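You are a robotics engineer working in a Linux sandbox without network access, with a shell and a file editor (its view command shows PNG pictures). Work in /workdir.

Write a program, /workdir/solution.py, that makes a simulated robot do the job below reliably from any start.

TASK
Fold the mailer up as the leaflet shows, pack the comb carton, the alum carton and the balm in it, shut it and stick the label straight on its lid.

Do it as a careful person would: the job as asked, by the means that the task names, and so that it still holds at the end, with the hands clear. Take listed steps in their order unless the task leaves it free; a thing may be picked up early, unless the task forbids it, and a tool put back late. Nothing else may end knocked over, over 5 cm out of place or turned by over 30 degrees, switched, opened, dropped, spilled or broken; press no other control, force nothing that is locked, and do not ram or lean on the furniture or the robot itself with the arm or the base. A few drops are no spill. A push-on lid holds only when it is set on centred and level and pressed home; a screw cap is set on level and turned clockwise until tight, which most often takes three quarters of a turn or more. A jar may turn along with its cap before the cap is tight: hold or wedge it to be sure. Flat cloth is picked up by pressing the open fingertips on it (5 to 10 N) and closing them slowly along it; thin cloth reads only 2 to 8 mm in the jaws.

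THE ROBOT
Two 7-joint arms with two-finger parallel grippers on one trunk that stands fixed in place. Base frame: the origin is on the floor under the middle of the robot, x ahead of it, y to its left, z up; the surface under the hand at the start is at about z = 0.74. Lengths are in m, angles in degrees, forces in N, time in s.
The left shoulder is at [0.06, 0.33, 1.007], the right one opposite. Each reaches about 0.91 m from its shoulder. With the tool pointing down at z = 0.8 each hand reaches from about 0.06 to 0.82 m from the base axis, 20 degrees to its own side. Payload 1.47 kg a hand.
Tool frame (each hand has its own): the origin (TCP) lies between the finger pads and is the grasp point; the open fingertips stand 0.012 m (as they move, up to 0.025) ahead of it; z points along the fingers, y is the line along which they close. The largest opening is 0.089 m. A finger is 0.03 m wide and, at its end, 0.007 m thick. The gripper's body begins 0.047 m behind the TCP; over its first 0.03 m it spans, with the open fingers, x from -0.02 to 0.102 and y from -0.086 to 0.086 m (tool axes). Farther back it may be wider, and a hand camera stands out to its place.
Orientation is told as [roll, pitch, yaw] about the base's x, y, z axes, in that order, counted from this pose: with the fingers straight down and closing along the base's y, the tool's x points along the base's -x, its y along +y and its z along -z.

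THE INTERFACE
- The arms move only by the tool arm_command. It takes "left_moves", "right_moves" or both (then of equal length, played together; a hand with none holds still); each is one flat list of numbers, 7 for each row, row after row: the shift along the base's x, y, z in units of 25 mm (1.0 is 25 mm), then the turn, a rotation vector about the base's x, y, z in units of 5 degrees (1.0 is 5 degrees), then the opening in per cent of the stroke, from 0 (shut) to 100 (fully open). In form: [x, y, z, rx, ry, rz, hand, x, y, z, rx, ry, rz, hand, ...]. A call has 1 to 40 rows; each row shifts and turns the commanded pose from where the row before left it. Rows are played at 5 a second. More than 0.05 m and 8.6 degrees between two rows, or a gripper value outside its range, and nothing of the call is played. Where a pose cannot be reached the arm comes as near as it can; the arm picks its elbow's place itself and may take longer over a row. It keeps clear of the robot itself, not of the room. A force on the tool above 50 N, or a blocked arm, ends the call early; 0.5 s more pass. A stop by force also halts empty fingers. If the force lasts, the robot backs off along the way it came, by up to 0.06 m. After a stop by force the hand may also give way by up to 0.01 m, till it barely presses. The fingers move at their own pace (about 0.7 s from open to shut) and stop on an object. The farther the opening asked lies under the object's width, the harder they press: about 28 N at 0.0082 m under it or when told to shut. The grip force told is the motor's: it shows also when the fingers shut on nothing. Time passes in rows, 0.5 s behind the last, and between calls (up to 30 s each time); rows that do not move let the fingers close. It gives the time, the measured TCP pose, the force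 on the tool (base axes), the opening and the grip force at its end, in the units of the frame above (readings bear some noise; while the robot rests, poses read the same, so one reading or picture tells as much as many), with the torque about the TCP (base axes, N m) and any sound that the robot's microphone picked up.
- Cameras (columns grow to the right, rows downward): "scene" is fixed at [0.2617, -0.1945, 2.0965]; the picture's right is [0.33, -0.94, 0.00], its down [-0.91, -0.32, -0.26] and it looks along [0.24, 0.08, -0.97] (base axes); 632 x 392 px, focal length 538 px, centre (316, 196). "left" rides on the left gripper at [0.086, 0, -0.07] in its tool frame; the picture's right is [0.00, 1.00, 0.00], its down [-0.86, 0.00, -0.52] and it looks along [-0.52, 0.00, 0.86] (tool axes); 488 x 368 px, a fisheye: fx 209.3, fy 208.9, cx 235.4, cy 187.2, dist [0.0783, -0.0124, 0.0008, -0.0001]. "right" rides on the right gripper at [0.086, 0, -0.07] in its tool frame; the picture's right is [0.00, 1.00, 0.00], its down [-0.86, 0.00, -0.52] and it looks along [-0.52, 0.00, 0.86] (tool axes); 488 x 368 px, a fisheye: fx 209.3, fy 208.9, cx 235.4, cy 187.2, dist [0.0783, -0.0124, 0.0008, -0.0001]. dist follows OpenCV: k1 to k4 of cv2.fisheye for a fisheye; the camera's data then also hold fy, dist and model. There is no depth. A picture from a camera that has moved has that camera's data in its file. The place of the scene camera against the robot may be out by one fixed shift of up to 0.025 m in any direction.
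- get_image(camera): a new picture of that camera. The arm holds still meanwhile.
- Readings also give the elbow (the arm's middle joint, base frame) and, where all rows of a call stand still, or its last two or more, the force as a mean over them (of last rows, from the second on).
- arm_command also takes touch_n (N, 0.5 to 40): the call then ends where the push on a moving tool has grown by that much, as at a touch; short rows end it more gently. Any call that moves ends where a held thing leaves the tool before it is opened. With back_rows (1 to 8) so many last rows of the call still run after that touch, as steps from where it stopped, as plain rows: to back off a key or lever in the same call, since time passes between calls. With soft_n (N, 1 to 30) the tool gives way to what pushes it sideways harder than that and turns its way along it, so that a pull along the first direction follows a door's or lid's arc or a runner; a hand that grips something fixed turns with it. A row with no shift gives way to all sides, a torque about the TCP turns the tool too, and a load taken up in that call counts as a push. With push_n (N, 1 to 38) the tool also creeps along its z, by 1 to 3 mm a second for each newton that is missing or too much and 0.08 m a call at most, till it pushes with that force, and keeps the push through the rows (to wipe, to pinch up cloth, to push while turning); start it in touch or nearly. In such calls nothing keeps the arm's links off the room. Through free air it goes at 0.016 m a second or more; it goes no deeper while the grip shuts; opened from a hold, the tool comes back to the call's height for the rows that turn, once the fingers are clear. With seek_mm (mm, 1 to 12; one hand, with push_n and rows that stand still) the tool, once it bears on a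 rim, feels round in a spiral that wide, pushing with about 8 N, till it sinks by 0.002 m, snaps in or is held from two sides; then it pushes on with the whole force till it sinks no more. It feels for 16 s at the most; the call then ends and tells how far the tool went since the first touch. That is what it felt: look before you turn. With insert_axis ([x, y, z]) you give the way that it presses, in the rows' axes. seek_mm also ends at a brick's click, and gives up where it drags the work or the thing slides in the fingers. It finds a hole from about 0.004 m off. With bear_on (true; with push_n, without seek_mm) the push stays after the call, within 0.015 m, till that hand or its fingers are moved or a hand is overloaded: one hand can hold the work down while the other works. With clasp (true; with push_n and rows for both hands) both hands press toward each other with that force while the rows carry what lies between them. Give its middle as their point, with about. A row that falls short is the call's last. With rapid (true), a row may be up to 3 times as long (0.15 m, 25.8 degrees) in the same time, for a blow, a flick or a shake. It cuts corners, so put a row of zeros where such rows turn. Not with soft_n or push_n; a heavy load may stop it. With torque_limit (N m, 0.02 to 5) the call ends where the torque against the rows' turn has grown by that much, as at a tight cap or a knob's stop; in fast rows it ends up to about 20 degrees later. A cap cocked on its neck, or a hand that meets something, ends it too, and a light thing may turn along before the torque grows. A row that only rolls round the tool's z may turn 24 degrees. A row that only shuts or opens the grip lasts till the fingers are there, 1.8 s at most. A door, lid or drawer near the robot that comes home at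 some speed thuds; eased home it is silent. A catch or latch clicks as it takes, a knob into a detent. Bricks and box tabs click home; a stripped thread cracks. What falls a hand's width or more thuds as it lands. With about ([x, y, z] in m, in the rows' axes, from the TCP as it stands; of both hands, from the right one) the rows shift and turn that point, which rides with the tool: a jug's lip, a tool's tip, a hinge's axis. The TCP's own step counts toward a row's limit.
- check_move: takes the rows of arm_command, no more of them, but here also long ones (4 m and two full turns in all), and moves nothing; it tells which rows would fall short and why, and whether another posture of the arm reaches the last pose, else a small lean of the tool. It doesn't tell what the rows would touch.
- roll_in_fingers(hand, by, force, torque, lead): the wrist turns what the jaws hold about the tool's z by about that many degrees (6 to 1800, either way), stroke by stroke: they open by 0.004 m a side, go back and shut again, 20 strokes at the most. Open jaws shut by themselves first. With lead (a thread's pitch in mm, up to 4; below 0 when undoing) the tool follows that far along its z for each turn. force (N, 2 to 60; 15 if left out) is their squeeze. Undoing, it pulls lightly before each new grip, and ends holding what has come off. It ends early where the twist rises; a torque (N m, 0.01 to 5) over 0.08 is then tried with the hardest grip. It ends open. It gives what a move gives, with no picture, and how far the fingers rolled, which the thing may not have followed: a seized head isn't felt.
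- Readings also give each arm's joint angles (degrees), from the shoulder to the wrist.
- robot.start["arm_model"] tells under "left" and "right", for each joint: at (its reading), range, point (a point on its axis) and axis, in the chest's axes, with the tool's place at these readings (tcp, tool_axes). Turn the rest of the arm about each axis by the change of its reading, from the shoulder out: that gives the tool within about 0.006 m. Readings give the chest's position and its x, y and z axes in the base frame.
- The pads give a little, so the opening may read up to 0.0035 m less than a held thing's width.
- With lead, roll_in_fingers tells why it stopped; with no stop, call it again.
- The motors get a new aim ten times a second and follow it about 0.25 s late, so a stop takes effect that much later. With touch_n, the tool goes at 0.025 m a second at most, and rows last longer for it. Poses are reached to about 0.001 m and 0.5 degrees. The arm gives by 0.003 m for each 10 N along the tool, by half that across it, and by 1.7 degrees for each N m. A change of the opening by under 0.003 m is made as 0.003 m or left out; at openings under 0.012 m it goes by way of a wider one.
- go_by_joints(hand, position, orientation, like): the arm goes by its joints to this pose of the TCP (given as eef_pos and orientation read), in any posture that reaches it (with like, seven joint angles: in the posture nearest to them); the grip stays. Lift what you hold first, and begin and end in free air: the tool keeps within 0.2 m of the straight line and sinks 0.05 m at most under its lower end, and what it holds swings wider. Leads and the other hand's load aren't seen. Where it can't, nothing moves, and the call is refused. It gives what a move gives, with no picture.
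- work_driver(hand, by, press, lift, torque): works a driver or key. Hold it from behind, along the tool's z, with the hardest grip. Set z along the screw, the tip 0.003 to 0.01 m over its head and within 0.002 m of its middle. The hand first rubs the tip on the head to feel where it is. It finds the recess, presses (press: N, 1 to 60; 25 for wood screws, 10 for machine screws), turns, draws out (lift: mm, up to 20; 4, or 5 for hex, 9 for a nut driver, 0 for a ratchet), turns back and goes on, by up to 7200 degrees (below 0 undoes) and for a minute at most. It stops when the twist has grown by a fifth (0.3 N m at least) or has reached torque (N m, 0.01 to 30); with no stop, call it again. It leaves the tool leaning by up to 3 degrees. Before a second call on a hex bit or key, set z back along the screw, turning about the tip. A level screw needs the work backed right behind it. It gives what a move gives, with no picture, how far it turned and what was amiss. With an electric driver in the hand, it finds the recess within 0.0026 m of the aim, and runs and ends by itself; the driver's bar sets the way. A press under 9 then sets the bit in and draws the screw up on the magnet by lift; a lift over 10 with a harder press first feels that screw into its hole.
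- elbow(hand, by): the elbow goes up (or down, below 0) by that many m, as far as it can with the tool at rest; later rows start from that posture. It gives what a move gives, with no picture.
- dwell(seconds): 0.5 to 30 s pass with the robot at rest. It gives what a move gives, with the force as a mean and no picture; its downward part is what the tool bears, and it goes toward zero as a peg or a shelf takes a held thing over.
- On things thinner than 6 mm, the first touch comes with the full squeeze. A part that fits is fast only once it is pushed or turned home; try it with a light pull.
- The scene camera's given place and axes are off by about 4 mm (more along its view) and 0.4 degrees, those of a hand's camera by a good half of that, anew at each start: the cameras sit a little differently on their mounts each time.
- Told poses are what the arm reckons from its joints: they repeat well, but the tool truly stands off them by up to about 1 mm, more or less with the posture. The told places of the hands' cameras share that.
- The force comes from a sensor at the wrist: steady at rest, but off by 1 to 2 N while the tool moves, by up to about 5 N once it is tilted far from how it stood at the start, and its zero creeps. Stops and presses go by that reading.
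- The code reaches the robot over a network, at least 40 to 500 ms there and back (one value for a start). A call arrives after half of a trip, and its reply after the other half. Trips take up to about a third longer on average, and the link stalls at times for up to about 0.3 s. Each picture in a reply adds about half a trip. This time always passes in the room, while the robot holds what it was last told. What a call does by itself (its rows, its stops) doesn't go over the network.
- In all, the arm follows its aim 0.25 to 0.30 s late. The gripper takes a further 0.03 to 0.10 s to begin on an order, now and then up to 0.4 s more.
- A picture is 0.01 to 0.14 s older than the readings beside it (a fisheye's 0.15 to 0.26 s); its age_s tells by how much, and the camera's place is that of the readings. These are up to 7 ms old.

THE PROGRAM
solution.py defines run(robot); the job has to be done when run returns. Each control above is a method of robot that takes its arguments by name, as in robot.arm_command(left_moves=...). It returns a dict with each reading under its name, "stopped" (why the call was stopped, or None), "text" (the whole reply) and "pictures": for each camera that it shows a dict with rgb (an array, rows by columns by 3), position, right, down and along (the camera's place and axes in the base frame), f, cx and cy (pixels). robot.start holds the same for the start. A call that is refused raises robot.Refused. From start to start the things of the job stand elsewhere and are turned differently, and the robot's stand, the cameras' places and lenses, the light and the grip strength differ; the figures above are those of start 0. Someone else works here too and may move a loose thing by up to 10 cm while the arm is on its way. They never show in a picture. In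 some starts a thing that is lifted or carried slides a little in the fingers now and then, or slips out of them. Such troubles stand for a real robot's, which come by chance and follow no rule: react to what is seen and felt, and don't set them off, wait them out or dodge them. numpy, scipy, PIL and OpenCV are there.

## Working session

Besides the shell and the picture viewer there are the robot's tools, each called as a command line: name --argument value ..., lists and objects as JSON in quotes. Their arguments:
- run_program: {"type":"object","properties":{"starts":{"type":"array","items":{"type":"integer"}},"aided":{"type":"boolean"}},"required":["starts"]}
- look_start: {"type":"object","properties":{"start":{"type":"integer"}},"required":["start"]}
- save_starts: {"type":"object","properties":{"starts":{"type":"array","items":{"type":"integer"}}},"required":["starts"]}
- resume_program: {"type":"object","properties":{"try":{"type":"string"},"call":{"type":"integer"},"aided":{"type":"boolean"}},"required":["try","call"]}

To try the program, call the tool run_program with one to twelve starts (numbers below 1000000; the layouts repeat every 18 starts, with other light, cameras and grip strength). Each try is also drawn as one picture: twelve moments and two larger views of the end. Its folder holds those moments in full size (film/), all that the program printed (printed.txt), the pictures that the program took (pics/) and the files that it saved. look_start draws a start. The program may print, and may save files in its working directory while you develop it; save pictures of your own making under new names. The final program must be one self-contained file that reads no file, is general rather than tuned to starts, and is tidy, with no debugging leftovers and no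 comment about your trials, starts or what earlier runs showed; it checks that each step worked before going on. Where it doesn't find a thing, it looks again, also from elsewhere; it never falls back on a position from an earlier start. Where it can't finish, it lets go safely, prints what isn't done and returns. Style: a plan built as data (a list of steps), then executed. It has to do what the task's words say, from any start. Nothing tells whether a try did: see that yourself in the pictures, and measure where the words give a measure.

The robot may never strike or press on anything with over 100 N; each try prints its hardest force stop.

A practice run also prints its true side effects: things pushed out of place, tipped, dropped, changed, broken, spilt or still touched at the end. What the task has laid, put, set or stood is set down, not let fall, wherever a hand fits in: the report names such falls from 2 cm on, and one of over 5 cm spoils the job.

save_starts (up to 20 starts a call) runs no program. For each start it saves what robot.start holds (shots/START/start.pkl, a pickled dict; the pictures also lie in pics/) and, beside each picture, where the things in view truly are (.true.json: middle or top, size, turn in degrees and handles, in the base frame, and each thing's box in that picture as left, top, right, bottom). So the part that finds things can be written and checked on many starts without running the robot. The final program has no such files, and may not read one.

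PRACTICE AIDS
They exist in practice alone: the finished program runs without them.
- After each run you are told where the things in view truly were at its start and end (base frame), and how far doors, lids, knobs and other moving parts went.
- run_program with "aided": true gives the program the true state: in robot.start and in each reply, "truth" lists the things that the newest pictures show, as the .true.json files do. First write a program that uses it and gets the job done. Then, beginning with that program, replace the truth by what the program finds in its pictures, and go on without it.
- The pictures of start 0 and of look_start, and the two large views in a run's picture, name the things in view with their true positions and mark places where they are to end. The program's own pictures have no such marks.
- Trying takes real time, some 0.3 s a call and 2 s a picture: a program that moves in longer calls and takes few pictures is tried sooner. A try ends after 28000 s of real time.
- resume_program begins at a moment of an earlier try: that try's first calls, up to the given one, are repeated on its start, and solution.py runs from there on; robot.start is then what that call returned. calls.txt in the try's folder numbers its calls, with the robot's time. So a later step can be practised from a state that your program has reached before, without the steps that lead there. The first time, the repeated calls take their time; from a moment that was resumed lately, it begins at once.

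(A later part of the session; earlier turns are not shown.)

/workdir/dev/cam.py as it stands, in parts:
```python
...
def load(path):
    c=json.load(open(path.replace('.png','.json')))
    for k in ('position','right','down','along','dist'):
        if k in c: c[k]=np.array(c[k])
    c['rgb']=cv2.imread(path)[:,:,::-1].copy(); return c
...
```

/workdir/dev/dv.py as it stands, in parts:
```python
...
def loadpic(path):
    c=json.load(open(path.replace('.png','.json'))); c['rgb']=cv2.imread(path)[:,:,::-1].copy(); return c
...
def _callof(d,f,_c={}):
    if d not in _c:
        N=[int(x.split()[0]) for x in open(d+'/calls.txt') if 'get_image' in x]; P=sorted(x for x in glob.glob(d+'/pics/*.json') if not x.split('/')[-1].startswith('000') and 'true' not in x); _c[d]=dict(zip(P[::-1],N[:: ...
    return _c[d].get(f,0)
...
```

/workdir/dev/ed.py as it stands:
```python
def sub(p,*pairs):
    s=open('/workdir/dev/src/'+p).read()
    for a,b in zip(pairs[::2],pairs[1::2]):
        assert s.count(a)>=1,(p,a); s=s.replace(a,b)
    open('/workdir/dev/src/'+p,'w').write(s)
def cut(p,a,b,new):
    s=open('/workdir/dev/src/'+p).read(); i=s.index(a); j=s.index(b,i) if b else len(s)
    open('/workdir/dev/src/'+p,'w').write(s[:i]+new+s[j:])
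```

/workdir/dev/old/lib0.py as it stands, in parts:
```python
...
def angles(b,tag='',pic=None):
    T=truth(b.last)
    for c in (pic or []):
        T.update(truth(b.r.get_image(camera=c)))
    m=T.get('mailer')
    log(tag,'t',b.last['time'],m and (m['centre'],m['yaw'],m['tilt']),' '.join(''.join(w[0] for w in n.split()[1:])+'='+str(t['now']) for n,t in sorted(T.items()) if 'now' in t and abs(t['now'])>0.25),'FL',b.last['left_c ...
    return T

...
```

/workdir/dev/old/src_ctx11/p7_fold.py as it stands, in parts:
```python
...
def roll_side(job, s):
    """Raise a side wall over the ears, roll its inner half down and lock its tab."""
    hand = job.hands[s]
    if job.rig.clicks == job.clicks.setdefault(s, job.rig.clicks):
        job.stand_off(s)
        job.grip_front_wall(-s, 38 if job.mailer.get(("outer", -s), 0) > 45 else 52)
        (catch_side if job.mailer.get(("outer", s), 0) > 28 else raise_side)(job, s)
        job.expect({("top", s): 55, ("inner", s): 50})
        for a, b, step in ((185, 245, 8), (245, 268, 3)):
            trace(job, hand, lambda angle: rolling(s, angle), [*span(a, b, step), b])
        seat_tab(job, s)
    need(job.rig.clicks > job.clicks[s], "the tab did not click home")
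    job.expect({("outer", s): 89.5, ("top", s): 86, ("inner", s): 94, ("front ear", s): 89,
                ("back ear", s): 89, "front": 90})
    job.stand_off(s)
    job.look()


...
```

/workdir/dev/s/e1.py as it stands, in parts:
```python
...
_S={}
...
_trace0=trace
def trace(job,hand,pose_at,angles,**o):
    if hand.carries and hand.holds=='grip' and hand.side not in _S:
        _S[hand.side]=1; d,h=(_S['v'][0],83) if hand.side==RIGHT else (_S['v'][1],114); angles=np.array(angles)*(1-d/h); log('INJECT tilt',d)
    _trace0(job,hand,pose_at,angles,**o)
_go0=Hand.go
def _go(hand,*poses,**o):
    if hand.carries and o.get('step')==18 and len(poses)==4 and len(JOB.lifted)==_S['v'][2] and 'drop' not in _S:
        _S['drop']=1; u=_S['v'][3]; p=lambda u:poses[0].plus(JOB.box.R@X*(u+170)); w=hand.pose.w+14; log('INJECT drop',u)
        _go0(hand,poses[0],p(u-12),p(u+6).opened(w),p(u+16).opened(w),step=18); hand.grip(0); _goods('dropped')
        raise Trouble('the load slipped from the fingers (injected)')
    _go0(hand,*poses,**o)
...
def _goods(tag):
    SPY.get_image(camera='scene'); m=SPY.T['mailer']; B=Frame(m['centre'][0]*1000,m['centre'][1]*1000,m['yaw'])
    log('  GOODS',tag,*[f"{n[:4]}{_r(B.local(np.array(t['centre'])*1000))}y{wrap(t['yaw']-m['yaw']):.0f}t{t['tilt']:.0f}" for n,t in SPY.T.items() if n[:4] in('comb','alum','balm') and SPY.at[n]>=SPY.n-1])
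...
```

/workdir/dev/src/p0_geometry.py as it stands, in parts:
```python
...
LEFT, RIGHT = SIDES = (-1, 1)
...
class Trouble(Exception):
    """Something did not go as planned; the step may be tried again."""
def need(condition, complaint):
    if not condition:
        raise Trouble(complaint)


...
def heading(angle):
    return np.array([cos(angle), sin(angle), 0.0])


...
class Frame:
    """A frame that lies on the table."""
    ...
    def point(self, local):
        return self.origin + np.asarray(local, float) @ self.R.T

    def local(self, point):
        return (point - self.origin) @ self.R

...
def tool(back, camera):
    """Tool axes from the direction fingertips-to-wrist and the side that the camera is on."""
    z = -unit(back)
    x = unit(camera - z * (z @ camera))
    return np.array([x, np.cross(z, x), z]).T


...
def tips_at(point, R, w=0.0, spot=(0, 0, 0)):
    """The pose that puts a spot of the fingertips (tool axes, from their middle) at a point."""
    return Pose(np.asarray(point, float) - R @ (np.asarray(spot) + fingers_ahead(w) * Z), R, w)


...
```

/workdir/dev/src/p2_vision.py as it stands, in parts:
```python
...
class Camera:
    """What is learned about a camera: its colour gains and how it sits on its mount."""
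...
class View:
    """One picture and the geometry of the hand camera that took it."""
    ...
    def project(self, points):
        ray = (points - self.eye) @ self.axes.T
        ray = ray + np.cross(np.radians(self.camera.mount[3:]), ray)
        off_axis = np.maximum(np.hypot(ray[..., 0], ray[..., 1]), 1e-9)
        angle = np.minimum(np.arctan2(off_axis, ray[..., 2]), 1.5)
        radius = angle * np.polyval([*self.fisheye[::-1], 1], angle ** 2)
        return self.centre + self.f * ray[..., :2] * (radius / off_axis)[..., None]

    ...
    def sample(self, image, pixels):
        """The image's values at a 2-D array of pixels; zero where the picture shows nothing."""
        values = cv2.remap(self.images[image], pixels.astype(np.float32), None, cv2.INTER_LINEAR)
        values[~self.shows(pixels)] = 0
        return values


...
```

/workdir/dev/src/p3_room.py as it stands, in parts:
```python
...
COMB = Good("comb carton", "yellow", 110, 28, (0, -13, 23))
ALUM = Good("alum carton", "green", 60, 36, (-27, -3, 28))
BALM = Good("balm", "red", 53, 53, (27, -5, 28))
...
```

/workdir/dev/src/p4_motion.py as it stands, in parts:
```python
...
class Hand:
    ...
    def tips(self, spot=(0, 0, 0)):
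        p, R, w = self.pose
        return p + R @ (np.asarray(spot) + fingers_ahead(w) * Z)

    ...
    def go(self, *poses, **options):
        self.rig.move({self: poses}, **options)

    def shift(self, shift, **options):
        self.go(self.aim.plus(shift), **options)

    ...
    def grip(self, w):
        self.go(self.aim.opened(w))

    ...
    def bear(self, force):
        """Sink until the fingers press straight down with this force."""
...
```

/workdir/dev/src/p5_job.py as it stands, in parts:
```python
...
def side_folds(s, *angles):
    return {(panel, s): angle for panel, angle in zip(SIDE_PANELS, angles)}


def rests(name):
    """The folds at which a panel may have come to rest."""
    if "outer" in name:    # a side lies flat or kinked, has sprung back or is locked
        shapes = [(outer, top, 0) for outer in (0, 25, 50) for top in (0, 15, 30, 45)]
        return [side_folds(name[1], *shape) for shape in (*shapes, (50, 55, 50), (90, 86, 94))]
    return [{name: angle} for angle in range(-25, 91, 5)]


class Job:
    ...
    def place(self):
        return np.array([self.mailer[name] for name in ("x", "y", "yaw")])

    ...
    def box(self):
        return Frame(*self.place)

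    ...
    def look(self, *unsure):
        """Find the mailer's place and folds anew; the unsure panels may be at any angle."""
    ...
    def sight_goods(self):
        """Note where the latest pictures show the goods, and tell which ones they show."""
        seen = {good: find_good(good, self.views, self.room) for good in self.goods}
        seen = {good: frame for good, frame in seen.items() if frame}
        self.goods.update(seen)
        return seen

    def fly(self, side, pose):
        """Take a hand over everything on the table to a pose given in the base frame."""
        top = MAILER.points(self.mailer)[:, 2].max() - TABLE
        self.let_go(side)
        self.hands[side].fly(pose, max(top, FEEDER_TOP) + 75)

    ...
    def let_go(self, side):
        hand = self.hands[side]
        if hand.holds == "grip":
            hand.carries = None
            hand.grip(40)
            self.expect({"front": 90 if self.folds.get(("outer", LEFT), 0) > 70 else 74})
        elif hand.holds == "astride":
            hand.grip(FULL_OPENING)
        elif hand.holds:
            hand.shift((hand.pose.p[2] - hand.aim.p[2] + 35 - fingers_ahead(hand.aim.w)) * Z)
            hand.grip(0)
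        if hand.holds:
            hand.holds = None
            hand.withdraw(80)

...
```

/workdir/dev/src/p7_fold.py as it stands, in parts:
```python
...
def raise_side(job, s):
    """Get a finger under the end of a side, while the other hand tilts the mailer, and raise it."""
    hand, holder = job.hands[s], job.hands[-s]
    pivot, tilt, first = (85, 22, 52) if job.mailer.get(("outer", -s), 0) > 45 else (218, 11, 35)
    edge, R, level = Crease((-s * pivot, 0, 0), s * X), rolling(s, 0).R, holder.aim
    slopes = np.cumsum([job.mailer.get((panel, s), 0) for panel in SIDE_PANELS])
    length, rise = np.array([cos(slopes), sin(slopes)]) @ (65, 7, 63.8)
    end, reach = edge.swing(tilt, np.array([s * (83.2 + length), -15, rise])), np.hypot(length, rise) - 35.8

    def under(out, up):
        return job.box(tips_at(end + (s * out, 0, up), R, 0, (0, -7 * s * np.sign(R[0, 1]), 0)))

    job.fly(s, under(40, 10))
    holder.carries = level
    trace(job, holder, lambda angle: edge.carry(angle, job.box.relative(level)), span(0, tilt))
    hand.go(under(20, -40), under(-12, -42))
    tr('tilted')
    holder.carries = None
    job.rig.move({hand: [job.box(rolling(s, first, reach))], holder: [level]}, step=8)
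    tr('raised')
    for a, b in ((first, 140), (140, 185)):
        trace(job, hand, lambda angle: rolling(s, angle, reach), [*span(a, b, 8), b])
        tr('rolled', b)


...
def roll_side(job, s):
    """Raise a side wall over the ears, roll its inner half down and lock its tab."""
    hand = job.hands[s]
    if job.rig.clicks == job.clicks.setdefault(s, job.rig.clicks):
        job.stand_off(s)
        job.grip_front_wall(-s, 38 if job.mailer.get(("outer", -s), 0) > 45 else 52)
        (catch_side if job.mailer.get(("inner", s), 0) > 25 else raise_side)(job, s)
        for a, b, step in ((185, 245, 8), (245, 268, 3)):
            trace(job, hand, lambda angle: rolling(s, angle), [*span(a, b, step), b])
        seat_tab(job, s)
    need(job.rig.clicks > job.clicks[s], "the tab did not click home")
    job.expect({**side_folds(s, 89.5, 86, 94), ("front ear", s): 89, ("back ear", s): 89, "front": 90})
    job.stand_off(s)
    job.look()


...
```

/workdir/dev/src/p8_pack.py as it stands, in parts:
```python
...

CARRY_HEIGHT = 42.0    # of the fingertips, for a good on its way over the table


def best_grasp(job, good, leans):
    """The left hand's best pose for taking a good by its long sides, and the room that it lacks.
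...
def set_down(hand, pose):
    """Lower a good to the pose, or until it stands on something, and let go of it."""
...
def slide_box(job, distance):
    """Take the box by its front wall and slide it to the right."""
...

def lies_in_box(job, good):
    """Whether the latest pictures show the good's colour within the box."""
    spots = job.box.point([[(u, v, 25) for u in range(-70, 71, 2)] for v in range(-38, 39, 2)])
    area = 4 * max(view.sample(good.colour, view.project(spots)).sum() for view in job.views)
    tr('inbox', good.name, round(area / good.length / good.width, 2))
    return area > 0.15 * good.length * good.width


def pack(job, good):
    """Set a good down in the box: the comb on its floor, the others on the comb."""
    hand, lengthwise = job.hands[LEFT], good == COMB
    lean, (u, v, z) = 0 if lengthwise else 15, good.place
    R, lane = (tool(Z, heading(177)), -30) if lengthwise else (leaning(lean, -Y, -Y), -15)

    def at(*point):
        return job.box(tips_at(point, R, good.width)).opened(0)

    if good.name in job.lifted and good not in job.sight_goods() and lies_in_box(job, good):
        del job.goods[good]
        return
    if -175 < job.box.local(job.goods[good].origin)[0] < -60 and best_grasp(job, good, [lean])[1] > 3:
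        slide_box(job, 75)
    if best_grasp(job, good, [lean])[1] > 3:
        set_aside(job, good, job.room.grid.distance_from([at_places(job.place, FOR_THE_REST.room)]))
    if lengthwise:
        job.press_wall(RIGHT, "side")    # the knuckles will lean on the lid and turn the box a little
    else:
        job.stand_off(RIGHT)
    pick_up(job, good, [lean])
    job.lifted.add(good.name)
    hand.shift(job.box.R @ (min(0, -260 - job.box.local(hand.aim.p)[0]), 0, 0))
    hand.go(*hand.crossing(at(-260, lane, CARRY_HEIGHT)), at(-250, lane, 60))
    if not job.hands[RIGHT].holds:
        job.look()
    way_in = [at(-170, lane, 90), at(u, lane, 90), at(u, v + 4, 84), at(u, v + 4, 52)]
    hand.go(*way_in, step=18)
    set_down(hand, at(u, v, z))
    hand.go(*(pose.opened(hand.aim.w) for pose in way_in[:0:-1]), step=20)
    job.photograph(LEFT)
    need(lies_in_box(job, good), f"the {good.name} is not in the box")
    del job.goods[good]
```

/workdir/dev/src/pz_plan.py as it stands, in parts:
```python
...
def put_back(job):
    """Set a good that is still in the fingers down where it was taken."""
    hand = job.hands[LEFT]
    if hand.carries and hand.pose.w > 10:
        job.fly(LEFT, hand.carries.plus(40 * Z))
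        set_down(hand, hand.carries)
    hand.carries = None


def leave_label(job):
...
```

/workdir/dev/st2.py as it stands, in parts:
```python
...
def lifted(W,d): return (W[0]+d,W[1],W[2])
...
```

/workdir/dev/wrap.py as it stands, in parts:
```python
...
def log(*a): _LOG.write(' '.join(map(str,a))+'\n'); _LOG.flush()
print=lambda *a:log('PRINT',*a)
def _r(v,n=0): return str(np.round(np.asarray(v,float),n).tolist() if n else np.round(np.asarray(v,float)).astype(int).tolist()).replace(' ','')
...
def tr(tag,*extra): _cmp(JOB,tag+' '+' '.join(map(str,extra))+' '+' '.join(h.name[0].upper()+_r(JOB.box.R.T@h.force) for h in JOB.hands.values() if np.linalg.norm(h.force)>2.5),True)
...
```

```bash
cd /workdir/dev; cp -r src old/src_ctx12; cat > s/e.py <<'E'
from ed import *
sub('p5_job.py','''        shapes = [(outer, top, 0) for outer in (0, 25, 50) for top in (0, 15, 30, 45)]
        return [side_folds(name[1], *shape) for shape in (*shapes, (50, 55, 50), (90, 86, 94))]
''','''        shapes = (0, 0, 0), (0, 15, 0), (0, 30, 0), (0, 45, 0), (50, 45, 60), (90, 86, 94)
        return [side_folds(name[1], *shape) for shape in shapes]
''','''            hand.carries = None
            hand.grip(40)
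''','''            level, hand.carries = hand.carries, None
            if level:    # a tilted mailer is set down first
                hand.go(level, step=8)
            hand.grip(40)
''')
sub('p7_fold.py','''    tr('tilted')
''','''    tr('tilted', round((hand.force - holder.force) @ job.box.R @ X * s, 1))
    if (hand.force - holder.force) @ job.box.R @ X * s > 4.4:
        hand.go(under(20, -40))
        raise Trouble("the finger met the edge of the side")
''','''job.mailer.get(("inner", s), 0) > 25''','''job.mailer.get(("outer", s), 0) > 28''')
cut('p8_pack.py','def lies_in_box','def pack(','''def spot_in_box(job, good):
    """Where in the box (u, v) the left camera's latest picture shows the good, if it does."""
    view = job.views[0]
    spots = np.array([[(u, v, 25) for u in range(-74, 75, 2)] for v in range(-40, 41, 2)])
    shown = spots[view.sample(good.colour, view.project(job.box.point(spots))) > 0.5]
    tr('inbox', good.name, round(4 * len(shown) / good.length / good.width, 2), _r(shown.mean(0)) if len(shown) else '')
    return tuple(shown.mean(0)[:2]) if 4 * len(shown) > 0.15 * good.length * good.width else None


def settle(job, good):
    """Whether a good that has slipped lies in the box; if so, a fingertip drags it to its place."""
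    hand = job.hands[LEFT]

    def above(u, v, z):
        return job.box(tips_at((u, v, z), LENGTHWISE))

    for _ in range(4):
        job.fly(LEFT, above(40, -28, 120))
        job.look()
        spot = spot_in_box(job, good)
        if not spot:
            return False
        du, dv = np.subtract(good.place[:2], spot)
        if abs(du) < 12 and dv < 5:    # the wings and the flap have room along the walls
            break
        u, v = max(spot[0], -55), np.clip(-14 - dv, -27, -14)
        hand.go(above(u, v, 95))
        hand.go(above(u, v, 14), touch_n=3)
        hand.bear(3)
        tr('touched', _r(job.box.local(hand.tips())))
        hand.shift(job.box.R @ (du, -14 - v, 0), step=4)
        tr('dragged')
        hand.go(above(u + du, -20, 95))
    return True


''')
sub('p8_pack.py','''CARRY_HEIGHT = 42.0    # of the fingertips, for a good on its way over the table
''','''CARRY_HEIGHT = 42.0                   # of the fingertips, for a good on its way over the table
LENGTHWISE = tool(Z, heading(177))    # the tool's axes for fingers that lie along the box
''','(tool(Z, heading(177)), -30)','(LENGTHWISE, -30)',
'''    if good.name in job.lifted and good not in job.sight_goods() and lies_in_box(job, good):
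        del job.goods[good]
        return
    if -175 < job.box.local(job.goods[good].origin)[0] < -60 and best_grasp(job, good, [lean])[1] > 3:
        slide_box(job, 75)
''','''    if good.name in job.lifted:
        lying = job.sight_goods().get(good)
        if settle(job, good):
            del job.goods[good]
            return
        if not lying or np.linalg.norm(lying.origin - job.box.origin) < 170:
            slide_box(job, 75)    # it may lie or lean against the wall
            job.sight_goods()
        job.lifted.remove(good.name)
''','need(lies_in_box(job, good),','need(spot_in_box(job, good),')
sub('pz_plan.py','''        set_down(hand, hand.carries)
    hand.carries = None
''','''        set_down(hand, hand.carries)
    if not hand.holds:
        hand.carries = None
''')
E
PYTHONPATH=. python s/e.py; cat dv.py | head -40; sed -n 1,60p mock.py; ls /workdir/runs/069*start64/pics | tail -70 | grep png | tr '\n' ' '; grep -n "inbox\|GOODS\|INJECT drop" /workdir/runs/069*start64/log.txt | cut -c1-170
```

```text
"""offline: load the program's parts"""
import glob,json,pickle,time,sys
for _f in sorted(glob.glob('/workdir/dev/src/p*.py')): exec(compile(open(_f).read(),_f,'exec'))
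def loadpic(path):
    c=json.load(open(path.replace('.png','.json'))); c['rgb']=cv2.imread(path)[:,:,::-1].copy(); return c
def truths(s):
    T={}
    for c in ('scene','left','right'):
        for t in json.load(open(f'/workdir/shots/{s}/pics/000_{c}.true.json'))['things']: T[t['name']]=t
    return T
def draw(view,state,shape=None,sc=2,image='card',reach=3):
    shape=shape or MAILER; im=cv2.resize(view.rgb.clip(0,255).astype(np.uint8),None,fx=sc,fy=sc,interpolation=cv2.INTER_CUBIC)
    rim,P,_,_=shape.contour(state,view); e=find_edges(shape,state,view,reach,image); ok=set(e.rim)
    for i,p in zip(rim,view.project(P)): cv2.circle(im,tuple(((p+.5)*sc-.5).round().astype(int).tolist()),1,(0,255,0) if i in ok else (255,0,0),-1)
    return im
def save(rgb,p='/tmp/a.png'): cv2.imwrite(p,np.ascontiguousarray(rgb[:,:,::-1]))
def tile(I,cols):
    I=list(I); I+=[I[0]*0]*(-len(I)%cols); return np.vstack([np.hstack(I[i:i+cols]) for i in range(0,len(I),cols)])
def looks(run):
    d=glob.glob(f'/workdir/runs/{run}*')[0]; L=pickle.load(open(d+'/dev.pkl','rb'))['looks']; J={}
    for f in sorted(glob.glob(d+'/pics/*t.json')): J.setdefault(tuple(np.round(1000*np.array(json.load(open(f))['position']),1)),[]).append(f)
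    for l in L:
        V=[]
        for e,n in zip(l['eyes'],('left','right')):
            c=Camera.__new__(Camera); c.__dict__.update(l['cameras'][n]); F=J[tuple(np.round(e,1))]; f=F[min(l.setdefault('k',0),len(F)-1)] if len(F)==1 else min(F,key=lambda f:abs(_callof(d,f)-l['n']))
            V.append(View(loadpic(f.replace('.json','.png')),c))
        yield l,V
def _callof(d,f,_c={}):
    if d not in _c:
        N=[int(x.split()[0]) for x in open(d+'/calls.txt') if 'get_image' in x]; P=sorted(x for x in glob.glob(d+'/pics/*.json') if not x.split('/')[-1].startswith('000') and 'true' not in x); _c[d]=dict(zip(P[::-1],N[::-1]))
    return _c[d].get(f,0)
_N={'front':'mailer front wall','back':'mailer back wall','lid':'mailer lid','flap':'mailer tuck flap'}
for _s,_w in ((-1,'left'),(1,'right')):
    for _k,_n in (('front ear','front ear'),('back ear','back ear'),('wing','lid wing'),('outer','outer wall'),('top','wall top'),('inner','inner wall')): _N[_k,_s]=f'mailer {_w} {_n}'
def true_of(l,k): t=l['T'].get(_N[k]); return t and round(t['now'])
"""kinematic dry run of solution.py: mock.py starts.. ; reports reach, joint limits and nearness to feeder/leaflet/other arm"""
import sys,os,pickle,json,numpy as np,runpy,traceback,collections
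sys.path.insert(0,'/workdir/dev'); import geo
from scipy.spatial.transform import Rotation as Rot
import warnings,tempfile; warnings.simplefilter('ignore'); os.chdir(tempfile.mkdtemp()); G={}; exec(compile(open('/workdir/solution.py').read(),'solution.py','exec'),G)
D=np.diag([-1.,1,-1]); ARM={h:geo.Arm(h) for h in('left','right')}
class Mock:
    class Refused(Exception): pass
    def __init__(s,n):
        s.start=pickle.load(open(f'/workdir/shots/{n}/start.pkl','rb')); s.T={}; s.W=collections.OrderedDict(); s.calls=0; s.t=0; s.pics=0
        for c in ('scene','left','right'):
            for t in json.load(open(f'/workdir/shots/{n}/pics/000_{c}.true.json'))['things']: s.T[t['name']]=t
        s.p={h:np.array(s.start[h+'_eef_pos']) for h in ARM}; s.R={h:Rot.from_euler('xyz',s.start[h+'_orientation'],degrees=True).as_matrix()@D for h in ARM}
        s.q={h:np.array(s.start[h+'_joint angles']) for h in ARM}; s.w={h:88.8 for h in ARM}; s.F={h:np.zeros(3) for h in ARM}
    def warn(s,k,v):
        f=[x.name for x in traceback.extract_stack() if x.filename=='solution.py' and x.name not in('g','go','move','call','run','carry_out','shift','<lambda>','_look2')]; k='/'.join(f[-3:])+' '+k; s.W[k]=max(s.W.get(k,-1e9),round(v))
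    def caps(s,h):
        p,R,P,Ax=ARM[h].fk(s.q[h]); top=p-R[:,2]*0.247; k=P[4]+Ax[4]*np.dot(P[3]-P[4],Ax[4])*0.55
        return np.vstack([np.c_[np.linspace(a,b,6),[r]*6] for a,b,r in [(P[1],P[3],.065),(P[3],k,.06),(k,P[4],.05),(P[4],top,.058),(top,p-R[:,2]*0.15,.045)]])
    def check(s,h):
        q,e=ARM[h].ik(s.p[h],s.R[h],s.q[h],20); s.q[h]=q
        if e>1.5e-3: q,e=ARM[h].ik(s.p[h],s.R[h],q,60); s.q[h]=q
        if e>2e-3: s.warn(h[0]+' IK j'+str(np.minimum(q-ARM[h].lim[:,0],ARM[h].lim[:,1]-q).argmin()+1),e*1000)
        C=geo.cloud(s.w[h])[0][::5]@s.R[h].T+s.p[h]*1000
        t=s.T['label']; L=G['Frame'](t['centre'][0]*1000,t['centre'][1]*1000,t['yaw']).local(C); d=np.max([abs(L[:,0])-60,abs(L[:,1]-61)-59,L[:,2]-75],0).min()
        if d<5: s.warn(h[0]+' feeder',5-d)
        job=G.get('JOB')
        if job and job.room is not None:
            for z0 in (0,50,100,150):
                k=(C[:,2]-740>=z0)&(C[:,2]-740<z0+50)&(C[:,0]>600)&(C[:,1]>-200)
                if k.any() and job.room.grid.at(job.room.clear,C[k]-np.outer(C[k,2]-740,[.55,0,0])).min()<5: s.warn(h[0]+' leaflet',z0)
        if C[:,2].min()<737: s.warn(h[0]+' table',740-C[:,2].min())
        a,c=s.caps('left'),s.caps('right'); d=1000*(np.linalg.norm(a[:,None,:3]-c[None,:,:3],axis=2)-a[:,None,3]-c[None,:,3]).min()
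        if d<5: s.warn('arms',5-d)
        if job and job.mailer.get('back',0)>20 and any(f.name in('fly',) for f in traceback.extract_stack()):
            M=G['MAILER']; C=geo.cloud(s.w[h])[0][::3]@s.R[h].T+s.p[h]*1000
            for (n,R,t,f) in zip(M.panels,*M.placed(job.mailer),M.faces):
                d=(((C-t)@R)@f[:,:3].T-f[:,3]).max(1).min()
                if d<3: s.warn(f'{h[0]} hits {n}',3-d)
    def reply(s,**k):
        s.calls+=1; r=dict(stopped=None,text='',time=s.t,**k); job=G.get('JOB'); r['heard']='click' if any(f.name=='seat_tab' for f in traceback.extract_stack()) else None
        for h in ARM:
            w=s.w[h]; fr=[f for f in traceback.extract_stack()]; names=[f.name for f in fr]
            fs=[f for f,_ in traceback.walk_stack(sys._getframe()) if f.f_code.co_name in('pick_up','pack','set_aside')]
            if fs and h=='left' and w==0 and (job.hands[-1].carries or 'grip' in names and 'pick_up' in names): w=fs[0].f_locals['good'].width-1
            elif w==0 and ('grip_front_wall' in names or 'crease_flap' in names): w=2.5
            elif w==0 and ('roll_side' in names or 'crease_wing' in names): w=9.5
            r.update({h+'_eef_pos':s.p[h].tolist(),h+'_orientation':Rot.from_matrix(s.R[h]@D).as_euler('xyz',degrees=True).tolist(),h+'_opening':w/1000,h+'_contact_force':s.F[h].tolist(),h+'_joint angles':s.q[h].tolist(),h+'_elbow':ARM[h].fk(s.q[h])[2][3].tolist(),h+'_gripper_force':0})
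        return r
    def arm_command(s,left_moves=None,right_moves=None,push_n=None,insert_axis=None,**k):
        rows={h:np.reshape(m,(-1,7)) for h,m in(('left',left_moves),('right',right_moves)) if m}
        for i in range(len(next(iter(rows.values())))):
            s.t+=.2
            for h,m in rows.items():
                r=m[i]; assert np.linalg.norm(r[:3])<=2.001 and np.linalg.norm(r[3:6])<=1.72 and 0<=r[6]<=100,r
                s.p[h]=s.p[h]+r[:3]*.025; s.R[h]=Rot.from_rotvec(r[3:6]*5,degrees=True).as_matrix()@s.R[h]; s.w[h]=r[6]*.888; s.F[h]=-np.array(insert_axis)*push_n if push_n else np.zeros(3)
                if np.abs(r[:6]).max()>1e-6: s.check(h)
        return s.reply()
    def go_by_joints(s,hand,position,orientation,like):
        s.p[hand]=np.array(position); s.R[hand]=Rot.from_euler('xyz',orientation,degrees=True).as_matrix()@D; s.q[hand]=ARM[hand].ik(s.p[hand],s.R[hand],like)[0]; return s.reply()
626_scene.png 629_left.png 637_left.png 638_right.png 646_left.png 647_right.png 657_left.png 658_right.png 669_left.png 670_right.png 677_left.png 678_right.png 682_left.png 683_right.png 700_left.png 701_right.png 708_left.png 709_right.png 713_left.png 714_right.png 731_left.png 732_right.png 739_left.png 740_right.png 744_left.png 745_right.png 766_left.png 767_right.png 771_right.png 783_left.png 784_right.png 808_left.png 809_right.png 845_left.png 846_right.png 81:INJECT drop -100
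82:  GOODS dropped comb[-119,-24,45]y172t45 alum[-271,-60,8]y-95t0 balm[-416,24,8]y24t0
84:  530 inbox comb carton 0.5  [468,10,-93] err [-0.7,-0.8,0.1]
86:  GOODS set comb[-132,-18,40]y172t37 alum[-28,-4,11]y90t0 balm[-418,24,8]y24t0
87:  553 inbox alum carton 0.34  [468,10,-93] err [-0.8,1.5,-0.3]
89:  GOODS set comb[-132,-18,40]y172t37 alum[-28,-4,11]y90t0 balm[26,-6,11]y22t0
90:  577 inbox balm 0.3  [468,9,-93] err [-0.9,0.3,-0.1]
```

```bash
cd /workdir/dev; sed -i 's/for u in range(-74, 75, 2)\] for v in range(-40, 41, 2)/for u in range(-94, 75, 2)] for v in range(-40, 41, 2)/' src/p8_pack.py
python - <<'E'
s=open('s/e1.py').read()
import re
s=re.sub(r'_VAR=.*\n','''_VAR={0:(0,0,-20,-45,0),1:(0,41,-50,-70,-45),2:(32,0,-100,-30,20),3:(0,0,-75,-85,-70),4:(-1,0,0,-60,-85),5:(0,0,-130,-78,-20),6:(0,44,-35,None,-58),7:(41,0,None,-52,-78),8:(29,47,10,-15,None),10:(0,-1,-90,-100,-95),11:(0,0,-60,-72,10),13:(0,0,-10,-66,-64)}\n''',s)
s=s.replace('''angles=np.array(angles)*(1-d/h); log('INJECT tilt',d)
''','''angles=np.array(angles)*(1-d/h)
        if d: log('INJECT tilt',d)
        if d<0: _trace0(job,hand,pose_at,angles[:-1],**o); raise Trouble('slip (injected)')
''')
s=s.replace("len(JOB.lifted)==_S['v'][2] and 'drop' not in _S:","_S['v'][1+len(JOB.lifted|_GONE())] is not None and ('drop',len(JOB.goods)) not in _S:").replace("_S['drop']=1; u=_S['v'][3];","_S['drop',len(JOB.goods)]=1; u=_S['v'][5-len(JOB.goods)];").replace("_S['v'][1+len(JOB.lifted|_GONE())]","_S['v'][5-len(JOB.goods)]")
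s+='''_settle0=settle
def settle(job,good):
    r=_settle0(job,good); _goods(f'settled {r}'); return r
_slide0=slide_box
def slide_box(job,d):
    _slide0(job,d); V=job.views; _goods('slid')
'''
open('s/e2.py','w').write(s)
E
sed -n 3,40p s/e2.py; sed -n 60,120p mock.py
```

```text
_S={}
_survey0=Job.__init__
def _init(job,robot):
    _survey0(job,robot); m=SPY.T['mailer']; p=np.array([m['centre'][0]*1000,m['centre'][1]*1000,m['yaw']])
    k=min(_LAY,key=lambda k:np.abs(p-_LAY[k]).sum()); _S['v']=_VAR[k]; log('variant',k,_VAR[k])
Job.__init__=_init
_trace0=trace
def trace(job,hand,pose_at,angles,**o):
    if hand.carries and hand.holds=='grip' and hand.side not in _S:
        _S[hand.side]=1; d,h=(_S['v'][0],83) if hand.side==RIGHT else (_S['v'][1],114); angles=np.array(angles)*(1-d/h)
        if d: log('INJECT tilt',d)
        if d<0: _trace0(job,hand,pose_at,angles[:-1],**o); raise Trouble('slip (injected)')
    _trace0(job,hand,pose_at,angles,**o)
_go0=Hand.go
def _go(hand,*poses,**o):
    if hand.carries and o.get('step')==18 and len(poses)==4 and _S['v'][5-len(JOB.goods)] is not None and ('drop',len(JOB.goods)) not in _S:
        _S['drop',len(JOB.goods)]=1; u=_S['v'][5-len(JOB.goods)]; p=lambda u:poses[0].plus(JOB.box.R@X*(u+170)); w=hand.pose.w+14; log('INJECT drop',u)
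        _go0(hand,poses[0],p(u-12),p(u+6).opened(w),p(u+16).opened(w),step=18); hand.grip(0); _goods('dropped')
        raise Trouble('the load slipped from the fingers (injected)')
    _go0(hand,*poses,**o)
Hand.go=_go
def _goods(tag):
    SPY.get_image(camera='scene'); m=SPY.T['mailer']; B=Frame(m['centre'][0]*1000,m['centre'][1]*1000,m['yaw'])
    log('  GOODS',tag,*[f"{n[:4]}{_r(B.local(np.array(t['centre'])*1000))}y{wrap(t['yaw']-m['yaw']):.0f}t{t['tilt']:.0f}" for n,t in SPY.T.items() if n[:4] in('comb','alum','balm') and SPY.at[n]>=SPY.n-1])
_set0=set_down
def set_down(hand,pose):
    _set0(hand,pose)
    if JOB.lifted: _goods('set')
_settle0=settle
def settle(job,good):
    r=_settle0(job,good); _goods(f'settled {r}'); return r
_slide0=slide_box
def slide_box(job,d):
    _slide0(job,d); V=job.views; _goods('slid')
        s.p[hand]=np.array(position); s.R[hand]=Rot.from_euler('xyz',orientation,degrees=True).as_matrix()@D; s.q[hand]=ARM[hand].ik(s.p[hand],s.R[hand],like)[0]; return s.reply()
    def elbow(s,hand,by):
        d=s.p[hand]-s.R[hand][:,2]*.247-[.06,.33 if hand=='left' else -.33,0]; q=s.q[hand].copy(); q[6]+=0; q[0]=np.degrees(np.arctan2(d[1],d[0])); q[2]=0
        q,e=ARM[hand].ik(s.p[hand],s.R[hand],q)
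        if e<1e-3: s.q[hand]=q
        return s.reply()
    def dwell(s,**k): return s.reply()
    def get_image(s,camera): s.pics+=1; return s.reply(pictures=s.start['pictures'])
F=lambda t:G['Frame'](t['centre'][0]*1000,t['centre'][1]*1000,t['yaw'])
def look(job,*unsure,**k):
    for n in unsure: job.folds.setdefault(n,{'back':24,'front':17}.get(n,0))
    R.pics+=2; job.mailer.update(job.folds); job.mailer.setdefault('lid',0); job.views=job.views or []
G['Job'].look=look; G['View'].swung=lambda v,*a:v
def find_good(g,*a,**k): return G['JOB'].goods.get(g) or F(R.T[g.name])
G['find_good']=find_good; G['find_feeder']=lambda *a:F(R.T['label']); G['find_label']=lambda v,near,*a,**k:near; G['agreement']=lambda *a:(300,0)
G['Hand'].bear=lambda s,f:None; G['lies_in_box']=lambda *a:True; G['pk']=G['tr']=lambda *a:0
def search(shape,state,*a,**k):
    m=R.T['mailer']; return dict(x=m['centre'][0]*1000,y=m['centre'][1]*1000,yaw=m['yaw']) if shape is G['MAILER'] else state
G['search']=search; G['fit']=lambda shape,state,views,slack,*a,**k:dict(state); G['_cmp']=lambda *a,**k:0
if os.path.exists('/workdir/dev/mock_extra.py'): exec(open('/workdir/dev/mock_extra.py').read())
for n in map(int,sys.argv[1:]):
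    R=Mock(n); G['_LOG'].seek(0); G['_LOG'].truncate(); G['run'](R)
    L=[l.strip() for l in open('log.txt') if not l.startswith(('==','     '))and not l.strip().startswith(('found','drag'))]
    print(f'#{n} calls {R.calls} pics {R.pics} rows {R.t*5:.0f}',' ; '.join(L).replace('mounts [0.0,0.0,0.0,0.0,0.0,0.0] [0.0,0.0,0.0,0.0,0.0,0.0] ','')[-700:]); 
    if R.W: print('     ',', '.join(f'{k}={v}' for k,v in R.W.items()))
```

```bash
cd /workdir/dev; ls mock_extra.py 2>/dev/null; cat > mock_extra.py <<'E'
_c=[0]
def _sp(job,good):
    _c[0]+=1
    return (-55.,-26.) if _c[0]%3==1 else None if _c[0]==2 else good.place[:2]
G['spot_in_box']=_sp
_pack=G['pack']; _seen=set()
def _p(job,good):
    if good not in _seen: _seen.add(good); job.lifted.add(good.name)
    _pack(job,good)
G['PLAN']=[s._replace(action=_p) if s.action is _pack else s for s in G['PLAN']]
E
./mk; time python mock.py 0 6 2>&1 | cut -c1-900; rm mock_extra.py; sed -i "s/G\['lies_in_box'\]=lambda \*a:True/G['spot_in_box']=lambda j,g:g.place[:2]/" mock.py
cat > s/t.py <<'E'
from dv import *
tr=lambda *a:print(*a); _r=lambda v:np.round(v).tolist()
class J: pass
for run in ('069_start64','069_start54'):
    d=glob.glob(f'/workdir/runs/{run}*')[0]; L=pickle.load(open(d+'/dev.pkl','rb')); S=L['states']
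    for k,g in ((16,COMB),(17,ALUM),(18,BALM)):
        n,st=S[k]; f=[p for p in sorted(glob.glob(d+'/pics/*left.json')) if 'true' not in p and dv_call(d,p)<=n][-1] if 0 else None
        import dv
        f=[p for p in sorted(glob.glob(d+'/pics/*left.json')) if dv._callof(d,p)<=n][-1]
        c=Camera.__new__(Camera); c.__dict__.update(st['cameras']['left']); j=J(); j.views=[View(loadpic(f.replace('.json','.png')),c)]; m=st['mailer']; j.box=Frame(m['x'],m['y'],m['yaw'])
        print(run,f[-14:],spot_in_box(j,g))
E
./py s/t.py
```

```text
mock_extra.py
#0 calls 452 pics 141 rows 1519 stations [445,0] [530,0] [465,0] ; aside comb carton [560,302] ; aside alum carton [444,278] ; steer 1 1 to [445,0,-90] via [524,-60,-92] got [445,0,-90] ; steer -1 -1 to [530,0,-90] via [528,0,-90] got [530,0,-90] ; steer 1 1 to [465,0,-90] via [478,0,-90] got [465,0,-90] ; heard click at 244 ; heard click at 245 ; heard click at 246 ; heard click at 247 ; heard click at 248 ; heard click at 271 ; heard click at 272 ; heard click at 273 ; heard click at 274 ; heard click at 275 ; END 452 t 304 max err ; wall 01:43 01:43 cpu 49
      let_go/withdraw/play l hits front=3
#6 calls 461 pics 142 rows 1547 stations [320,-5] [455,0] [410,0] ; aside balm [368,274] ; steer -1 -1 to [320,-5,-90] via [316,-22,-100] got [320,-5,-90] ; steer -1 -1 to [455,0,-90] via [388,-2,-90] got [455,0,-90] ; steer 1 1 to [410,0,-90] via [412,0,-90] got [410,0,-90] ; heard click at 227 ; heard click at 228 ; heard click at 229 ; heard click at 230 ; heard click at 231 ; heard click at 254 ; heard click at 255 ; heard click at 256 ; heard click at 257 ; heard click at 258 ; END 461 t 309 max err ; wall 01:43 01:44 cpu 107
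      bring_to/steer/play r feeder=1, let_go/withdraw/play l hits front=3, lay_label/take_label/play r feeder=0
real	1m47.369s
user	1m46.502s
sys	0m0.845s
Traceback (most recent call last):
  File "/workdir/dev/s/t.py", line 11, in <module>
    print(run,f[-14:],spot_in_box(j,g))
                      ~~~~~~~~~~~^^^^^
  File "/workdir/dev/src/p8_pack.py", line 104, in spot_in_box
    tr('inbox', good.name, round(4 * len(shown) / good.length / good.width, 2), _r(shown.mean(0)) if len(shown) else '')
    ^^
NameError: name 'tr' is not defined. Did you mean: 'str'?
```

```bash
cd /workdir/dev; sed -i 's/^tr=lambda.*/import dv; dv.tr=lambda *a:print(*a); dv._r=lambda v:np.round(v).tolist()/' s/t.py; ./py s/t.py; ./mk last=22 exp=s/e2.py
```

```text
inbox comb carton 0.81 [-60.0, -23.0, 25.0]
069_start64 /579_left.json (np.float64(-60.14170692431562), np.float64(-23.14975845410628))
inbox alum carton 0.34 [-25.0, 7.0, 25.0]
069_start64 /604_left.json (np.float64(-25.333333333333332), np.float64(6.819672131147541))
inbox balm 0.3 [21.0, 3.0, 25.0]
069_start64 /629_left.json (np.float64(21.305164319248828), np.float64(2.863849765258216))
inbox comb carton 0.61 [-2.0, -11.0, 25.0]
069_start54 /620_left.json (np.float64(-1.7356076759061834), np.float64(-11.202558635394457))
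inbox alum carton 0.79 [-26.0, 17.0, 25.0]
069_start54 /698_left.json (np.float64(-26.201405152224826), np.float64(17.021077283372364))
inbox balm 0.84 [27.0, 10.0, 25.0]
069_start54 /723_left.json (np.float64(27.260135135135137), np.float64(9.95608108108108))
```

run_program --starts '[54,55,56,57,58,59,60,61,62,64,65,67]' --aided true

```text
start 54: the program ran to its end; ended at 1431 s after 988 calls; force stops 0; side effects: none; picture: runs/070_start54/film.png
truly, at the start (base frame, m): mailer middle [0.483, -0.081, 0.741], turned -95.0 degrees; comb carton middle [0.646, 0.135, 0.748], turned -134.0 degrees; mailer inside top [0.487, -0.081, 0.743], turned -95.0 degrees; alum carton middle [0.547, 0.182, 0.748], turned 24.0 degrees; balm middle [0.675, 0.326, 0.748], turned 46.0 degrees; label middle [0.636, -0.384, 0.815], turned -57.0 degrees; mailer right front ear middle [0.4, -0.172, 0.741], turned to -0.0 degrees (shut 90.0, open 0.0); mailer right outer wall middle [0.473, -0.196, 0.741], turned to -0.0 degrees (shut 90.0, open 0.0); mailer right wall top middle [0.469, -0.232, 0.741], turned to -0.0 degrees (shut 90.0, open 0.0); mailer front wall middle [0.408, -0.074, 0.741], turned to -0.0 degrees (shut 90.0, open 0.0); mailer right inner wall middle [0.466, -0.267, 0.741], turned to -0.0 degrees (shut 90.0, open 0.0); mailer right back ear middle [0.548, -0.186, 0.741], turned to 0.0 degrees (shut 90.0, open 0.0); mailer back wall middle [0.559, -0.088, 0.741], turned to -0.0 degrees (shut 90.0, open 0.0); mailer left front ear middle [0.418, 0.025, 0.741], turned to -0.0 degrees (shut 90.0, open 0.0); mailer right lid wing middle [0.623, -0.189, 0.741], turned to 0.0 degrees (shut 90.0, open 0.0); mailer left outer wall middle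 [0.494, 0.035, 0.741], turned to -0.0 degrees (shut 90.0, open 0.0)
truly, at the end (base frame, m): label middle [0.636, -0.384, 0.815], turned -57.0 degrees; mailer left wall top middle [0.502, 0.066, 0.807], turned to 87.7 degrees (shut 90.0, open 0.0); mailer right wall top middle [0.496, -0.094, 0.807], turned to 84.4 degrees (shut 90.0, open 0.0); mailer left lid wing middle [0.502, 0.056, 0.79], turned to 93.3 degrees (shut 90.0, open 0.0); mailer right lid wing middle [0.497, -0.085, 0.79], turned to 93.2 degrees (shut 90.0, open 0.0); mailer left outer wall middle [0.502, 0.069, 0.774], turned to 89.6 degrees (shut 90.0, open 0.0); mailer right outer wall middle [0.496, -0.098, 0.774], turned to 89.6 degrees (shut 90.0, open 0.0); mailer left inner wall middle [0.502, 0.062, 0.775], turned to 91.6 degrees (shut 90.0, open 0.0); mailer right inner wall middle [0.496, -0.091, 0.776], turned to 94.9 degrees (shut 90.0, open 0.0); mailer lid middle [0.502, -0.014, 0.813], turned to 81.9 degrees (shut 90.0, open 0.0); mailer tuck flap middle [0.459, -0.013, 0.79], turned to 96.5 degrees (shut 90.0, open 0.0); mailer front wall middle [0.455, -0.013, 0.774], turned to 89.4 degrees (shut 90.0, open 0.0); mailer back wall middle [0.543, -0.016, 0.774], turned to 89.5 degrees (shut 90.0, open 0.0); label feeder middle [0.687, -0.351, 0.777], turned -57.0 degrees
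truly, parts that move: mailer right front ear turns from 90 (shut) to 0 (open) degrees: -0 at the start, -1 to 90.1 on the way, 89.3 at the end; mailer right outer wall turns from 90 (shut) to 0 (open) degrees: -0 at the start, -0 to 90.4 on the way, 89.6 at the end; mailer right wall top turns from 90 (shut) to 0 (open) degrees: -0 at the start, -0.1 to 98.6 on the way, 84.4 at the end; mailer front wall turns from 90 (shut) to 0 (open) degrees: -0 at the start, -0 to 91.2 on the way, 89.4 at the end; mailer right inner wall turns from 90 (shut) to 0 (open) degrees: -0 at the start, -0.1 to 109.1 on the way, 94.9 at the end; mailer right back ear turns from 90 (shut) to 0 (open) degrees: 0 at the start, -2.8 to 90 on the way, 89.3 at the end; mailer back wall turns from 90 (shut) to 0 (open) degrees: -0 at the start, -0 to 137.7 on the way, 89.5 at the end; mailer left front ear turns from 90 (shut) to 0 (open) degrees: -0 at the start, -1 to 90 on the way, 89.3 at the end

start 55: the program ran to its end; ended at 1512 s after 1042 calls; force stops 0; side effects: none; picture: runs/070_start55/film.png
truly, at the start (base frame, m): mailer middle [0.295, -0.035, 0.741], turned -93.0 degrees; comb carton middle [0.376, 0.337, 0.748], turned 20.0 degrees; mailer inside top [0.299, -0.035, 0.743], turned -93.0 degrees; alum carton middle [0.269, 0.235, 0.748], turned 170.0 degrees; balm middle [0.443, 0.192, 0.748], turned 48.0 degrees; label middle [0.409, -0.372, 0.815], turned -55.0 degrees; mailer right lid wing middle [0.439, -0.137, 0.741], turned to 0.0 degrees (shut 90.0, open 0.0); mailer right back ear middle [0.364, -0.137, 0.741], turned to 0.0 degrees (shut 90.0, open 0.0); label feeder middle [0.459, -0.337, 0.777], turned -55.0 degrees; mailer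 left lid wing middle [0.449, 0.053, 0.741], turned to 0.0 degrees (shut 90.0, open 0.0); mailer lid middle [0.445, -0.042, 0.741], turned to -0.0 degrees (shut 90.0, open 0.0); mailer back wall middle [0.371, -0.039, 0.741], turned to -0.0 degrees (shut 90.0, open 0.0); mailer tuck flap middle [0.516, -0.046, 0.741], turned to -0.0 degrees (shut 90.0, open 0.0); mailer right outer wall middle [0.289, -0.151, 0.741], turned to -0.0 degrees (shut 90.0, open 0.0); mailer left inner wall middle [0.304, 0.152, 0.741], turned to -0.0 degrees (shut 90.0, open 0.0); mailer right wall top middle [0.288, -0.186, 0.741], turned to -0.0 degrees (shut 90.0, open 0.0)
truly, at the end (base frame, m): label middle [0.409, -0.372, 0.815], turned -55.0 degrees; mailer left wall top middle [0.417, -0.01, 0.807], turned to 85.9 degrees (shut 90.0, open 0.0); mailer right wall top middle [0.418, -0.17, 0.807], turned to 83.7 degrees (shut 90.0, open 0.0); label feeder middle [0.459, -0.337, 0.777], turned -55.0 degrees; mailer left outer wall middle [0.417, -0.006, 0.774], turned to 89.6 degrees (shut 90.0, open 0.0); mailer right outer wall middle [0.418, -0.173, 0.774], turned to 89.6 degrees (shut 90.0, open 0.0); mailer left inner wall middle [0.417, -0.013, 0.775], turned to 93.5 degrees (shut 90.0, open 0.0); mailer right inner wall middle [0.418, -0.166, 0.776], turned to 95.6 degrees (shut 90.0, open 0.0); mailer lid middle [0.417, -0.09, 0.805], turned to 91.5 degrees (shut 90.0, open 0.0); mailer front wall middle [0.373, -0.09, 0.774], turned to 89.2 degrees (shut 90.0, open 0.0); mailer back wall middle [0.46, -0.09, 0.774], turned to 91.2 degrees (shut 90.0, open 0.0); mailer leaflet middle [0.717, 0.061, 0.873], turned -84.0 degrees
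truly, parts that move: mailer right lid wing turns from 90 (shut) to 0 (open) degrees: 0 at the start, -2.5 to 172 on the way, 89.1 at the end; mailer right back ear turns from 90 (shut) to 0 (open) degrees: 0 at the start, -3.3 to 90 on the way, 89.3 at the end; mailer left lid wing turns from 90 (shut) to 0 (open) degrees: 0 at the start, -2.8 to 172 on the way, 92.7 at the end; mailer lid turns from 90 (shut) to 0 (open) degrees: -0 at the start, -1 to 91.5 on the way, 91.5 at the end; mailer back wall turns from 90 (shut) to 0 (open) degrees: -0 at the start, -0 to 138.1 on the way, 91.2 at the end; mailer tuck flap turns from 90 (shut) to 0 (open) degrees: -0 at the start, -0.2 to 122.2 on the way, 98.5 at the end; mailer right outer wall turns from 90 (shut) to 0 (open) degrees: -0 at the start, -5.1 to 90.4 on the way, 89.6 at the end; mailer left inner wall turns from 90 (shut) to 0 (open) degrees: -0 at the start, -0 to 109.7 on the way, 93.5 at the end

start 56: the program ran to its end; ended at 1371 s after 920 calls; force stops 0; side effects: none; picture: runs/070_start56/film.png
truly, at the start (base frame, m): mailer middle [0.313, 0.186, 0.741], turned -109.0 degrees; comb carton middle [0.529, 0.498, 0.748], turned 80.0 degrees; mailer inside top [0.316, 0.185, 0.743], turned -109.0 degrees; alum carton middle [0.324, 0.444, 0.748], turned -94.0 degrees; balm middle [0.474, 0.33, 0.748], turned -174.0 degrees; label middle [0.391, -0.269, 0.815], turned -78.0 degrees; mailer right lid wing middle [0.423, 0.048, 0.741], turned to 0.0 degrees (shut 90.0, open 0.0); mailer right back ear middle [0.351, 0.069, 0.741], turned to 0.0 degrees (shut 90.0, open 0.0); mailer right outer wall middle [0.275, 0.077, 0.741], turned to -0.0 degrees (shut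 90.0, open 0.0); mailer lid middle [0.455, 0.138, 0.741], turned to -0.0 degrees (shut 90.0, open 0.0); mailer right wall top middle [0.263, 0.043, 0.741], turned to -0.0 degrees (shut 90.0, open 0.0); mailer back wall middle [0.385, 0.162, 0.741], turned to -0.0 degrees (shut 90.0, open 0.0); mailer right inner wall middle [0.252, 0.01, 0.741], turned to -0.0 degrees (shut 90.0, open 0.0); mailer tuck flap middle [0.522, 0.115, 0.741], turned to -0.0 degrees (shut 90.0, open 0.0); mailer right front ear middle [0.21, 0.117, 0.741], turned to -0.0 degrees (shut 90.0, open 0.0); mailer left inner wall middle [0.373, 0.363, 0.741], turned to -0.0 degrees (shut 90.0, open 0.0)
truly, at the end (base frame, m): label middle [0.391, -0.269, 0.815], turned -78.0 degrees; mailer right wall top middle [0.413, -0.137, 0.807], turned to 84.0 degrees (shut 90.0, open 0.0); mailer left wall top middle [0.418, 0.024, 0.807], turned to 86.9 degrees (shut 90.0, open 0.0); label feeder middle [0.451, -0.256, 0.777], turned -78.0 degrees; mailer right outer wall middle [0.413, -0.14, 0.774], turned to 89.6 degrees (shut 90.0, open 0.0); mailer left outer wall middle [0.418, 0.027, 0.774], turned to 89.6 degrees (shut 90.0, open 0.0); mailer right inner wall middle [0.414, -0.133, 0.776], turned to 95.3 degrees (shut 90.0, open 0.0); mailer lid middle [0.416, -0.056, 0.805], turned to 91.5 degrees (shut 90.0, open 0.0); mailer front wall middle [0.372, -0.055, 0.774], turned to 89.2 degrees (shut 90.0, open 0.0); mailer leaflet middle [0.73, 0.041, 0.873], turned -102.0 degrees
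truly, parts that move: mailer right lid wing turns from 90 (shut) to 0 (open) degrees: 0 at the start, -1.2 to 172 on the way, 101.3 at the end; mailer right back ear turns from 90 (shut) to 0 (open) degrees: 0 at the start, -3.3 to 90 on the way, 89.3 at the end; mailer right outer wall turns from 90 (shut) to 0 (open) degrees: -0 at the start, -0 to 90.4 on the way, 89.6 at the end; mailer lid turns from 90 (shut) to 0 (open) degrees: -0 at the start, -8.2 to 91.5 on the way, 91.5 at the end; mailer right wall top turns from 90 (shut) to 0 (open) degrees: -0 at the start, -0.1 to 98.8 on the way, 84 at the end; mailer back wall turns from 90 (shut) to 0 (open) degrees: -0 at the start, -0 to 138.1 on the way, 91.2 at the end; mailer right inner wall turns from 90 (shut) to 0 (open) degrees: -0 at the start, -0 to 109.4 on the way, 95.3 at the end; mailer tuck flap turns from 90 (shut) to 0 (open) degrees: -0 at the start, -0.3 to 115 on the way, 88.1 at the end

start 57: the program ran to its end; ended at 1549 s after 1066 calls; force stops 1, the hardest at 53 N; side effects: none; picture: runs/070_start57/film.png
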